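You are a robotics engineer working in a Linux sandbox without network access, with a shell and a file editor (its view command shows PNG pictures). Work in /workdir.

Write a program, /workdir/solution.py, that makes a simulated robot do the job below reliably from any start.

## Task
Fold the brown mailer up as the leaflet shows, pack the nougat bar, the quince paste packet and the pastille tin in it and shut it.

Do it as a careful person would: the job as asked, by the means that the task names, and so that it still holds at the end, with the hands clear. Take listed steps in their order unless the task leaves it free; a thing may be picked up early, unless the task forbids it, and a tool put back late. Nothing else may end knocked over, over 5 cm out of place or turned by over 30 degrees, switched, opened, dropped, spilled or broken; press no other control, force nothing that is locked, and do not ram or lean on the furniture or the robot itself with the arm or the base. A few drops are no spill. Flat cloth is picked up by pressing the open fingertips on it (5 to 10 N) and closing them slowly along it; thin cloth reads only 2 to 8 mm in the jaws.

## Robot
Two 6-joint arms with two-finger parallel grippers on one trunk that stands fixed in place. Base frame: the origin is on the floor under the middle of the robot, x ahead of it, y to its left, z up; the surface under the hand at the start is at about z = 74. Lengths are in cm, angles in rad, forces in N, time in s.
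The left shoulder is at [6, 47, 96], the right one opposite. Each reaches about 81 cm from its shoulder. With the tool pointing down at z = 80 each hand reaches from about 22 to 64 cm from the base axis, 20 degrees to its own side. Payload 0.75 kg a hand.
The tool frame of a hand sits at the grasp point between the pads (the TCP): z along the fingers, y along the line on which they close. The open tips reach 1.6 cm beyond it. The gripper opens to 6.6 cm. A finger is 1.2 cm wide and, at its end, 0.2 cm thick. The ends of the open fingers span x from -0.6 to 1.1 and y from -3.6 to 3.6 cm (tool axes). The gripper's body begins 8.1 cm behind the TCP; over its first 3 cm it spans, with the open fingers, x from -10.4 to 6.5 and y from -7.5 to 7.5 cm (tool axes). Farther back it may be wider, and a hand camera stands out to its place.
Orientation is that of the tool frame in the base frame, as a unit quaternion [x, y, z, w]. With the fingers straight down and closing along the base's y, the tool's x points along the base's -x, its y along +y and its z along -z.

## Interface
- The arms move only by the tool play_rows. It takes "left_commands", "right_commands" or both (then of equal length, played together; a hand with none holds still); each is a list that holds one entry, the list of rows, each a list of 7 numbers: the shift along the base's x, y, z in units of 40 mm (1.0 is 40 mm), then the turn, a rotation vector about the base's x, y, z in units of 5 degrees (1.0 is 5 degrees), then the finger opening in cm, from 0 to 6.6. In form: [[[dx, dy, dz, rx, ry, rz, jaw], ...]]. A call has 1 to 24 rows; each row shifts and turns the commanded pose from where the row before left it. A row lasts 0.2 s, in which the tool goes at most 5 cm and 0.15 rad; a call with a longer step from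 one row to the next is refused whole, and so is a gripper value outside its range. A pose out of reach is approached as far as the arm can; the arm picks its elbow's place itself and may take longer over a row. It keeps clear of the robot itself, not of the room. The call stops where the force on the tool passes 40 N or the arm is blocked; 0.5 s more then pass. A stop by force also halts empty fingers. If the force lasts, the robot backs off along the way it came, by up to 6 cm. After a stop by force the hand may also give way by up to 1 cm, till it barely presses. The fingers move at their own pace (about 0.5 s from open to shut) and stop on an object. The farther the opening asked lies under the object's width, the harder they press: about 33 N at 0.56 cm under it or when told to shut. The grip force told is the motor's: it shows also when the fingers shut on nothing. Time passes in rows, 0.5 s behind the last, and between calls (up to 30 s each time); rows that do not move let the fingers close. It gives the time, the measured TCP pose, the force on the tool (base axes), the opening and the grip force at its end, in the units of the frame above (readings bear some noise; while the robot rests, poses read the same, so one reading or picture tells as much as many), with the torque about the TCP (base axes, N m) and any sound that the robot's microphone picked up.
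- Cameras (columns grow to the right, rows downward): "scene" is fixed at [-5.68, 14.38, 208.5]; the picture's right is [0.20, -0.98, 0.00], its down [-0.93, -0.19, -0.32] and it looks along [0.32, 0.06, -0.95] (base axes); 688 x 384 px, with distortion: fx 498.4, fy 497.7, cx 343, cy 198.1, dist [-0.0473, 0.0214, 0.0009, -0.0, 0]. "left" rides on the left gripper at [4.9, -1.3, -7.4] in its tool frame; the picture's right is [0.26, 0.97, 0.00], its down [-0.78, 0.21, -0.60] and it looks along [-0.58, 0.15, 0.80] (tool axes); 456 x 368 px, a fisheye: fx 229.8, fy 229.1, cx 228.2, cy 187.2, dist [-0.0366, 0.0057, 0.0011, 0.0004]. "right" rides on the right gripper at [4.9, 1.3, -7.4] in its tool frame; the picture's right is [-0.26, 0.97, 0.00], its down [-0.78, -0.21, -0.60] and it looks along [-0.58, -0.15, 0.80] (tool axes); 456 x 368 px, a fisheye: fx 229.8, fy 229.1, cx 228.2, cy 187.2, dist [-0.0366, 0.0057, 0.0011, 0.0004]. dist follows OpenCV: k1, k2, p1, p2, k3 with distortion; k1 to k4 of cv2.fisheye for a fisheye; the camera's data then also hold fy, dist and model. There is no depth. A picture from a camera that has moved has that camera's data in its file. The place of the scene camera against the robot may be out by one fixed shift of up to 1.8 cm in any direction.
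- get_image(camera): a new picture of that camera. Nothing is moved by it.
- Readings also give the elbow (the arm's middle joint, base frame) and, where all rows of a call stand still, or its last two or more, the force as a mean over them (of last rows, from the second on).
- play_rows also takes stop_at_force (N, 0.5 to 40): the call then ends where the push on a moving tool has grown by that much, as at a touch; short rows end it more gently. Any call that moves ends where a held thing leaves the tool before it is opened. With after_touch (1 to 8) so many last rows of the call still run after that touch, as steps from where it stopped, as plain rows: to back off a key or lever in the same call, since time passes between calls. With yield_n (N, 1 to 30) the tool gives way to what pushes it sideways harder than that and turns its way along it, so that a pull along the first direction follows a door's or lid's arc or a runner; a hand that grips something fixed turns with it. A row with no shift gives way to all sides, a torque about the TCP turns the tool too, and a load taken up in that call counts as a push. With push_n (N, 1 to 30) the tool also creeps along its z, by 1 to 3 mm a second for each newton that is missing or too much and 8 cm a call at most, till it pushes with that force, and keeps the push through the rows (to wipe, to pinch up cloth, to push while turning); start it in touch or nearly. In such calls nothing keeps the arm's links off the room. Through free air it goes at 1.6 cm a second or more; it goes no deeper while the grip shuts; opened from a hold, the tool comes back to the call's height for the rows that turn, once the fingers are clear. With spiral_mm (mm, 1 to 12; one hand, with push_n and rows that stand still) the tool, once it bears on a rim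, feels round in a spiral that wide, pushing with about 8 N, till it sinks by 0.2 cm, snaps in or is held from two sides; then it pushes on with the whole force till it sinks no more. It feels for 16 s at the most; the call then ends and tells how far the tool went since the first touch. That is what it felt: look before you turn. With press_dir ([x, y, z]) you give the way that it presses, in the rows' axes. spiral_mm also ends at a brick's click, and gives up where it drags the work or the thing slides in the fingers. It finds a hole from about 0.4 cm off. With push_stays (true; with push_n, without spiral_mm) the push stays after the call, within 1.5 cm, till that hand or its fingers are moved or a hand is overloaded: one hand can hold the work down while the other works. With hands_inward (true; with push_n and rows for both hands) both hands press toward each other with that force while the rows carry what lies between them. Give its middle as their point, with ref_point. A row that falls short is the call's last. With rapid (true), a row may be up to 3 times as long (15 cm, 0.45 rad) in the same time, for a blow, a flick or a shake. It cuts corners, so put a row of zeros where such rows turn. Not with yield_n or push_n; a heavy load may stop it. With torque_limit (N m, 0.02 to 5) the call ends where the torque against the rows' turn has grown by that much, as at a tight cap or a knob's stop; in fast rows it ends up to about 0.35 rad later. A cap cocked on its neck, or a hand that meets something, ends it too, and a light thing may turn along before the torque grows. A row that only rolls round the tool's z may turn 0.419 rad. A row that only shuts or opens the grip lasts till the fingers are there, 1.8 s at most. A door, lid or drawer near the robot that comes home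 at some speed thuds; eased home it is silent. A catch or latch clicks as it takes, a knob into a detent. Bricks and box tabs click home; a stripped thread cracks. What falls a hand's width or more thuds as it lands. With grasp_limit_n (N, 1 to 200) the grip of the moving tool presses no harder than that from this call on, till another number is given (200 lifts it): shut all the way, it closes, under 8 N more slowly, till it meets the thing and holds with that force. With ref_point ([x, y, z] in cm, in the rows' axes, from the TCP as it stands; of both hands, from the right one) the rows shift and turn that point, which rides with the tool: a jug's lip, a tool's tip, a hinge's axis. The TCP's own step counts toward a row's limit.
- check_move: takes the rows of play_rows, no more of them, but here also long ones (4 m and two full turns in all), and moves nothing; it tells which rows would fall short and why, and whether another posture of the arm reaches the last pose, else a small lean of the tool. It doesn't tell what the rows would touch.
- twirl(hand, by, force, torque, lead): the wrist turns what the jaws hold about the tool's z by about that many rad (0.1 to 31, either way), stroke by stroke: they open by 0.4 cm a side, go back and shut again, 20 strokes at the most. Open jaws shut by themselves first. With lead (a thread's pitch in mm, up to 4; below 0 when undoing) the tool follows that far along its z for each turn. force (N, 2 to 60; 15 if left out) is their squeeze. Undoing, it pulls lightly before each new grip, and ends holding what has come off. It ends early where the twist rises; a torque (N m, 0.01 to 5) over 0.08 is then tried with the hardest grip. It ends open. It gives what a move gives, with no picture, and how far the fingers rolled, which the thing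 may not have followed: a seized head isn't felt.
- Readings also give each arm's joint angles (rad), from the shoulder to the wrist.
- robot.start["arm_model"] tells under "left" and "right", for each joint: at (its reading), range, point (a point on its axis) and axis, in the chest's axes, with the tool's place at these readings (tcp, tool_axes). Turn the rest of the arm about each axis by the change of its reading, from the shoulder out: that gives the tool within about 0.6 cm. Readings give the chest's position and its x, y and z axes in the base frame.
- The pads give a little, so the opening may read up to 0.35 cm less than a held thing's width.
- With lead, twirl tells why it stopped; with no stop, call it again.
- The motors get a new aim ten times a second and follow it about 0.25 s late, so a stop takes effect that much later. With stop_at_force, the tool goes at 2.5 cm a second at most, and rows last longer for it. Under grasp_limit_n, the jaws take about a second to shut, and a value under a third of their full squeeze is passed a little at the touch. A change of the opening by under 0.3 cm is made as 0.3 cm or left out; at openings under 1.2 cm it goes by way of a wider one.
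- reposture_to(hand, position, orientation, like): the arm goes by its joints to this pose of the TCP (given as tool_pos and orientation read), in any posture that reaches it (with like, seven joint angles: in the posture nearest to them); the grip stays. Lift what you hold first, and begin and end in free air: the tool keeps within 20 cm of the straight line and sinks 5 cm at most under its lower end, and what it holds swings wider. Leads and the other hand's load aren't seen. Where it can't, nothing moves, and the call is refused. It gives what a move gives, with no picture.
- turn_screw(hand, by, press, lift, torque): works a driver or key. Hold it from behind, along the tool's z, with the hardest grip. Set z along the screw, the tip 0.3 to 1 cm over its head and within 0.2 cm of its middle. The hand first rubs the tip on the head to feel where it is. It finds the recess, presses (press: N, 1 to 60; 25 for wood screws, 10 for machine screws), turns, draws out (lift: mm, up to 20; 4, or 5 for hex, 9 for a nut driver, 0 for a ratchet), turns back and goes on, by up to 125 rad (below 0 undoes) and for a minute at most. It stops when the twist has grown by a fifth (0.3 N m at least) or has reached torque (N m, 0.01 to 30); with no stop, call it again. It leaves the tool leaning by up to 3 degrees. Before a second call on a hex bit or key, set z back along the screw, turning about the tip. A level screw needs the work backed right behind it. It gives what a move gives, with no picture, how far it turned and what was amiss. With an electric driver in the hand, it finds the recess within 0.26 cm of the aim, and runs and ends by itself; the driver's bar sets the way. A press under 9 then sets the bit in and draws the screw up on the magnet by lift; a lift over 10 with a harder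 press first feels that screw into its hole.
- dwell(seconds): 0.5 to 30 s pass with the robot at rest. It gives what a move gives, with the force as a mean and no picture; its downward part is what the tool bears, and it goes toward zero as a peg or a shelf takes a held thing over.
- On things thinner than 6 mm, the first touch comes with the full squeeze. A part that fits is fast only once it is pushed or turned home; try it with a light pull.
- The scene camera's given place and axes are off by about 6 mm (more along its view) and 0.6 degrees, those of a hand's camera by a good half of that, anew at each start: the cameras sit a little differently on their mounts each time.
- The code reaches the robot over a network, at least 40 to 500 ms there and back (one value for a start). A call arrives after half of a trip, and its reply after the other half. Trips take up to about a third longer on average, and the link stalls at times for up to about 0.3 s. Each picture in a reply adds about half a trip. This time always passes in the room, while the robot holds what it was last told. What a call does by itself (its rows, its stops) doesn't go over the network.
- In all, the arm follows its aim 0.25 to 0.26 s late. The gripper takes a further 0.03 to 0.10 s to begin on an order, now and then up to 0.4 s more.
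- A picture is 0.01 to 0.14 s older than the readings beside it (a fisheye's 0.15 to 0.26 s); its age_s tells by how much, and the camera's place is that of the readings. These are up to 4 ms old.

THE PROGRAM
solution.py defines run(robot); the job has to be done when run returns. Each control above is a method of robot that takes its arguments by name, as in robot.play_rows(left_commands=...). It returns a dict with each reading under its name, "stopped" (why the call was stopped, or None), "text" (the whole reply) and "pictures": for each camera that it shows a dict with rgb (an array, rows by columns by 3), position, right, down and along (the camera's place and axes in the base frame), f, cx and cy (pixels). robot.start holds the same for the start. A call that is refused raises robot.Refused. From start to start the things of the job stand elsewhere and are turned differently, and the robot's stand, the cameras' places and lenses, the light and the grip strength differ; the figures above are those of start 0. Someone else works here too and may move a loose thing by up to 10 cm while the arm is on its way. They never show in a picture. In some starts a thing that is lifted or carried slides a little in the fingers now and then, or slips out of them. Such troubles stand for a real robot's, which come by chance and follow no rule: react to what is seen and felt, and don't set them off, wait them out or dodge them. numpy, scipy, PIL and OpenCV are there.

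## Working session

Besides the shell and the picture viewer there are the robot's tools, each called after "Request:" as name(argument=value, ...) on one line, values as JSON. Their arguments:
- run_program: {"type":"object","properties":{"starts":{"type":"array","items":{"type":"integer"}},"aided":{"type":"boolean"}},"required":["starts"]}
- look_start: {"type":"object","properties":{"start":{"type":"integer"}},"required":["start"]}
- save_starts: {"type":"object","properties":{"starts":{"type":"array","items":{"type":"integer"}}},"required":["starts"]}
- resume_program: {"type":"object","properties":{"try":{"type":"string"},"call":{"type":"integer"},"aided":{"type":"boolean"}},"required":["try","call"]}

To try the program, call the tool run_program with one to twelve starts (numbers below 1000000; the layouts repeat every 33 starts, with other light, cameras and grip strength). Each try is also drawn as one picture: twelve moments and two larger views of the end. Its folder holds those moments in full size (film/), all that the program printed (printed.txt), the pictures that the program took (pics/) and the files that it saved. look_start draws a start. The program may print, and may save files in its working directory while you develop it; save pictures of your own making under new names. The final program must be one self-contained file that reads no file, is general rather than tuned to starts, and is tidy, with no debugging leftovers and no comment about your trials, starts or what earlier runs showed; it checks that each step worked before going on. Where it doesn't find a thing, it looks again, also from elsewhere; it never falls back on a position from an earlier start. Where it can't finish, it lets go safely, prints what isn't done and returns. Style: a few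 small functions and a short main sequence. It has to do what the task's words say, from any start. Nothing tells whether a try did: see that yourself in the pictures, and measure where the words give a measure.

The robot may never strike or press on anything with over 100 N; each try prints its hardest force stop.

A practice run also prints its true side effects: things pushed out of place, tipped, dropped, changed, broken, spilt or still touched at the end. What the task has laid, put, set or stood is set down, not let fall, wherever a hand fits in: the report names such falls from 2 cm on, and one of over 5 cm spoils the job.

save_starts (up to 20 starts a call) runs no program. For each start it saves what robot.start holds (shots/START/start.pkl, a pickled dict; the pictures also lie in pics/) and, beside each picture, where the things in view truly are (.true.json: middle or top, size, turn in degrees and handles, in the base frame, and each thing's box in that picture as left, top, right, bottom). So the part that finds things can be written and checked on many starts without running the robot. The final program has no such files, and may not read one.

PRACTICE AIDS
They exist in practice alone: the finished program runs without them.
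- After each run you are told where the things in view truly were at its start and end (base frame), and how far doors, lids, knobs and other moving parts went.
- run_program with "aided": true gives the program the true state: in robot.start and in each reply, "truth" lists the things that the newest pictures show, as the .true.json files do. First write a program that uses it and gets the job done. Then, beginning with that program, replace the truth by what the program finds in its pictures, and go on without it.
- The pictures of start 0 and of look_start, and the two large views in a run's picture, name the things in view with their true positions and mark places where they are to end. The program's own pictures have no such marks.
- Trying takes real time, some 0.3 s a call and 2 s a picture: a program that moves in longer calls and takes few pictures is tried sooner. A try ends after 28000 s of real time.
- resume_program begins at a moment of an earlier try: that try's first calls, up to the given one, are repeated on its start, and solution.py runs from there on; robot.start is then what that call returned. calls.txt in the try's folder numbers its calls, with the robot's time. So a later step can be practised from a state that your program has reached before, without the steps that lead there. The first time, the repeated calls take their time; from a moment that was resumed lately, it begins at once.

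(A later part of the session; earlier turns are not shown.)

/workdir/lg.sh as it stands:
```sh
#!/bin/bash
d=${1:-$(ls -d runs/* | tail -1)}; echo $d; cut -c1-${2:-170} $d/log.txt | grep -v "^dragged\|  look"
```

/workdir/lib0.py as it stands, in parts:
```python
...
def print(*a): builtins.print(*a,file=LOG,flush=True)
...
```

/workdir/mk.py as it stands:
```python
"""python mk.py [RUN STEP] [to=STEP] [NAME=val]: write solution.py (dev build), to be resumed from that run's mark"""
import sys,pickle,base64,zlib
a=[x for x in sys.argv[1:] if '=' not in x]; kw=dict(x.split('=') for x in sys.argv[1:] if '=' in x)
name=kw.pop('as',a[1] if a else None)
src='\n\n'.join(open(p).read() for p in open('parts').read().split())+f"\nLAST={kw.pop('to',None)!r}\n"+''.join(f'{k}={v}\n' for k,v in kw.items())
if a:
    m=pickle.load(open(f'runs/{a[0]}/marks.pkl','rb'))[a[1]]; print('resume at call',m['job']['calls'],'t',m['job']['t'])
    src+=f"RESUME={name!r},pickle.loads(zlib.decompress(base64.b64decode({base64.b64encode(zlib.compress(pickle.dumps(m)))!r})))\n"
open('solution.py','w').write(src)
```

```bash
cd /workdir; ./lg.sh "" 130; grep -E "TIGHT|FAILED|DONE|!!|Trace|Error|^--|==|time" tmp/l26.txt -h | cut -c1-150 | tr '\n' ';'
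```

```text
runs/044_start16
== right 183 342
-- fold the right ears 0 342
steady 0.0 l F [-15.  18.  24.]  
ear r e [-0.1 -0.4 -0.3]  Rbe=159 B=57
ear r e [ 0.3  0.3 -0.6]  Rbe=84 Rfe=172 F=77
out r  Rfe=91
-- raise the right wall 0 378
swung r e [ 0.2  0.4 -0.3]  Ro=63 Rt=9 Ri=35
pushed r e [ 0.5  0.3 -0.6]  Rbe=92 Ro=92 Rt=1 Ri=21 Rfe=96
out r  Rbe=84 Ro=44 Rfe=91
-- latch the right wall 0 403
front held r F [ 3. -4. 14.]  F=92
  TIGHT left 1 front  8.3
upright l  B=89 lid=-31 Lw=14
  MISLOOK [-0.  -0.1  0.3] Lw=0/13
rolled 3.4 z2.8 r  Rbe=89 Ro=89 Rt=98 Ri=56 F=88
near 1.91 z3.0 r  Rt=83 Ri=84
wiped 1.95 z2.5 r F [-12.   7.  16.]  Rt=81 Ri=87
TEXT ['heard: click, click']
turned 1.55 z2.1 r F [ 9. -4. 16.]  Rt=80 Ri=100
off 3.23 z8.4 r e [ 0.4  0.3 -1. ]  Rt=81 Ri=99
pressed 0.0 z6.5 r F [-2.  4. 20.]  Rt=94 Ri=86
  MISLOOK [-0.1 -0.2  0.7] Rbe=108/90 Rfe=112/90
out r  
== left 265 505
DONE {'Rbe': 89.5, 'Ro': 89.6, 'B': 89.6, 'Rt': 93.2, 'Rw': 2.3, 'Ri': 86.1, 'lid': -39.8, 'Rfe': 89.5, 'Li': 18.6, 'F': 88.2, 'Lt
time 504.7
== place 0 0;-- lay the blank out 0 15;   !! call 26: near right eye / platform 2;== sides 63 88;-- crease the left flap 0 88;-- crease a wing 0 110;  TIGHT right 1 out 8.3;-- crease the right flap 0 133;== front 116 168;-- fold the front wall 0 168;-- crease the front wall 0 168;   !! call 146: near left rail / right d405 2;== back 153 251;-- fold the back wall 0 251;== right 174 304;-- fold the right ears 0 304;-- raise the right wall 0 336;-- latch the right wall 0 359;   !! call 209: left rail touches left wing;   !! call 210: left d405 touches left wing;== left 248 451;-- fold the left ears 0 451;-- raise the left wall 0 504;-- latch the left wall 0 526;== pack 310 566;-- draw the tray near 0 566;== flaps 393 704;-- fold the flaps of the lid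 0 704;== shut 428 795;-- shut the lid 0 795;-- shut the lid 1 835;   !! call 443: near left rail / platform 0;== last 459 877;DONE {'F': 90.12002890082407, 'B': 84.9998447079454, 'lid': 96.45993306698998, 'tuck': 82.45993894589182, 'Ro': 89.29823217547758, 'Lo': 89.3137248515;time 877.3;
```

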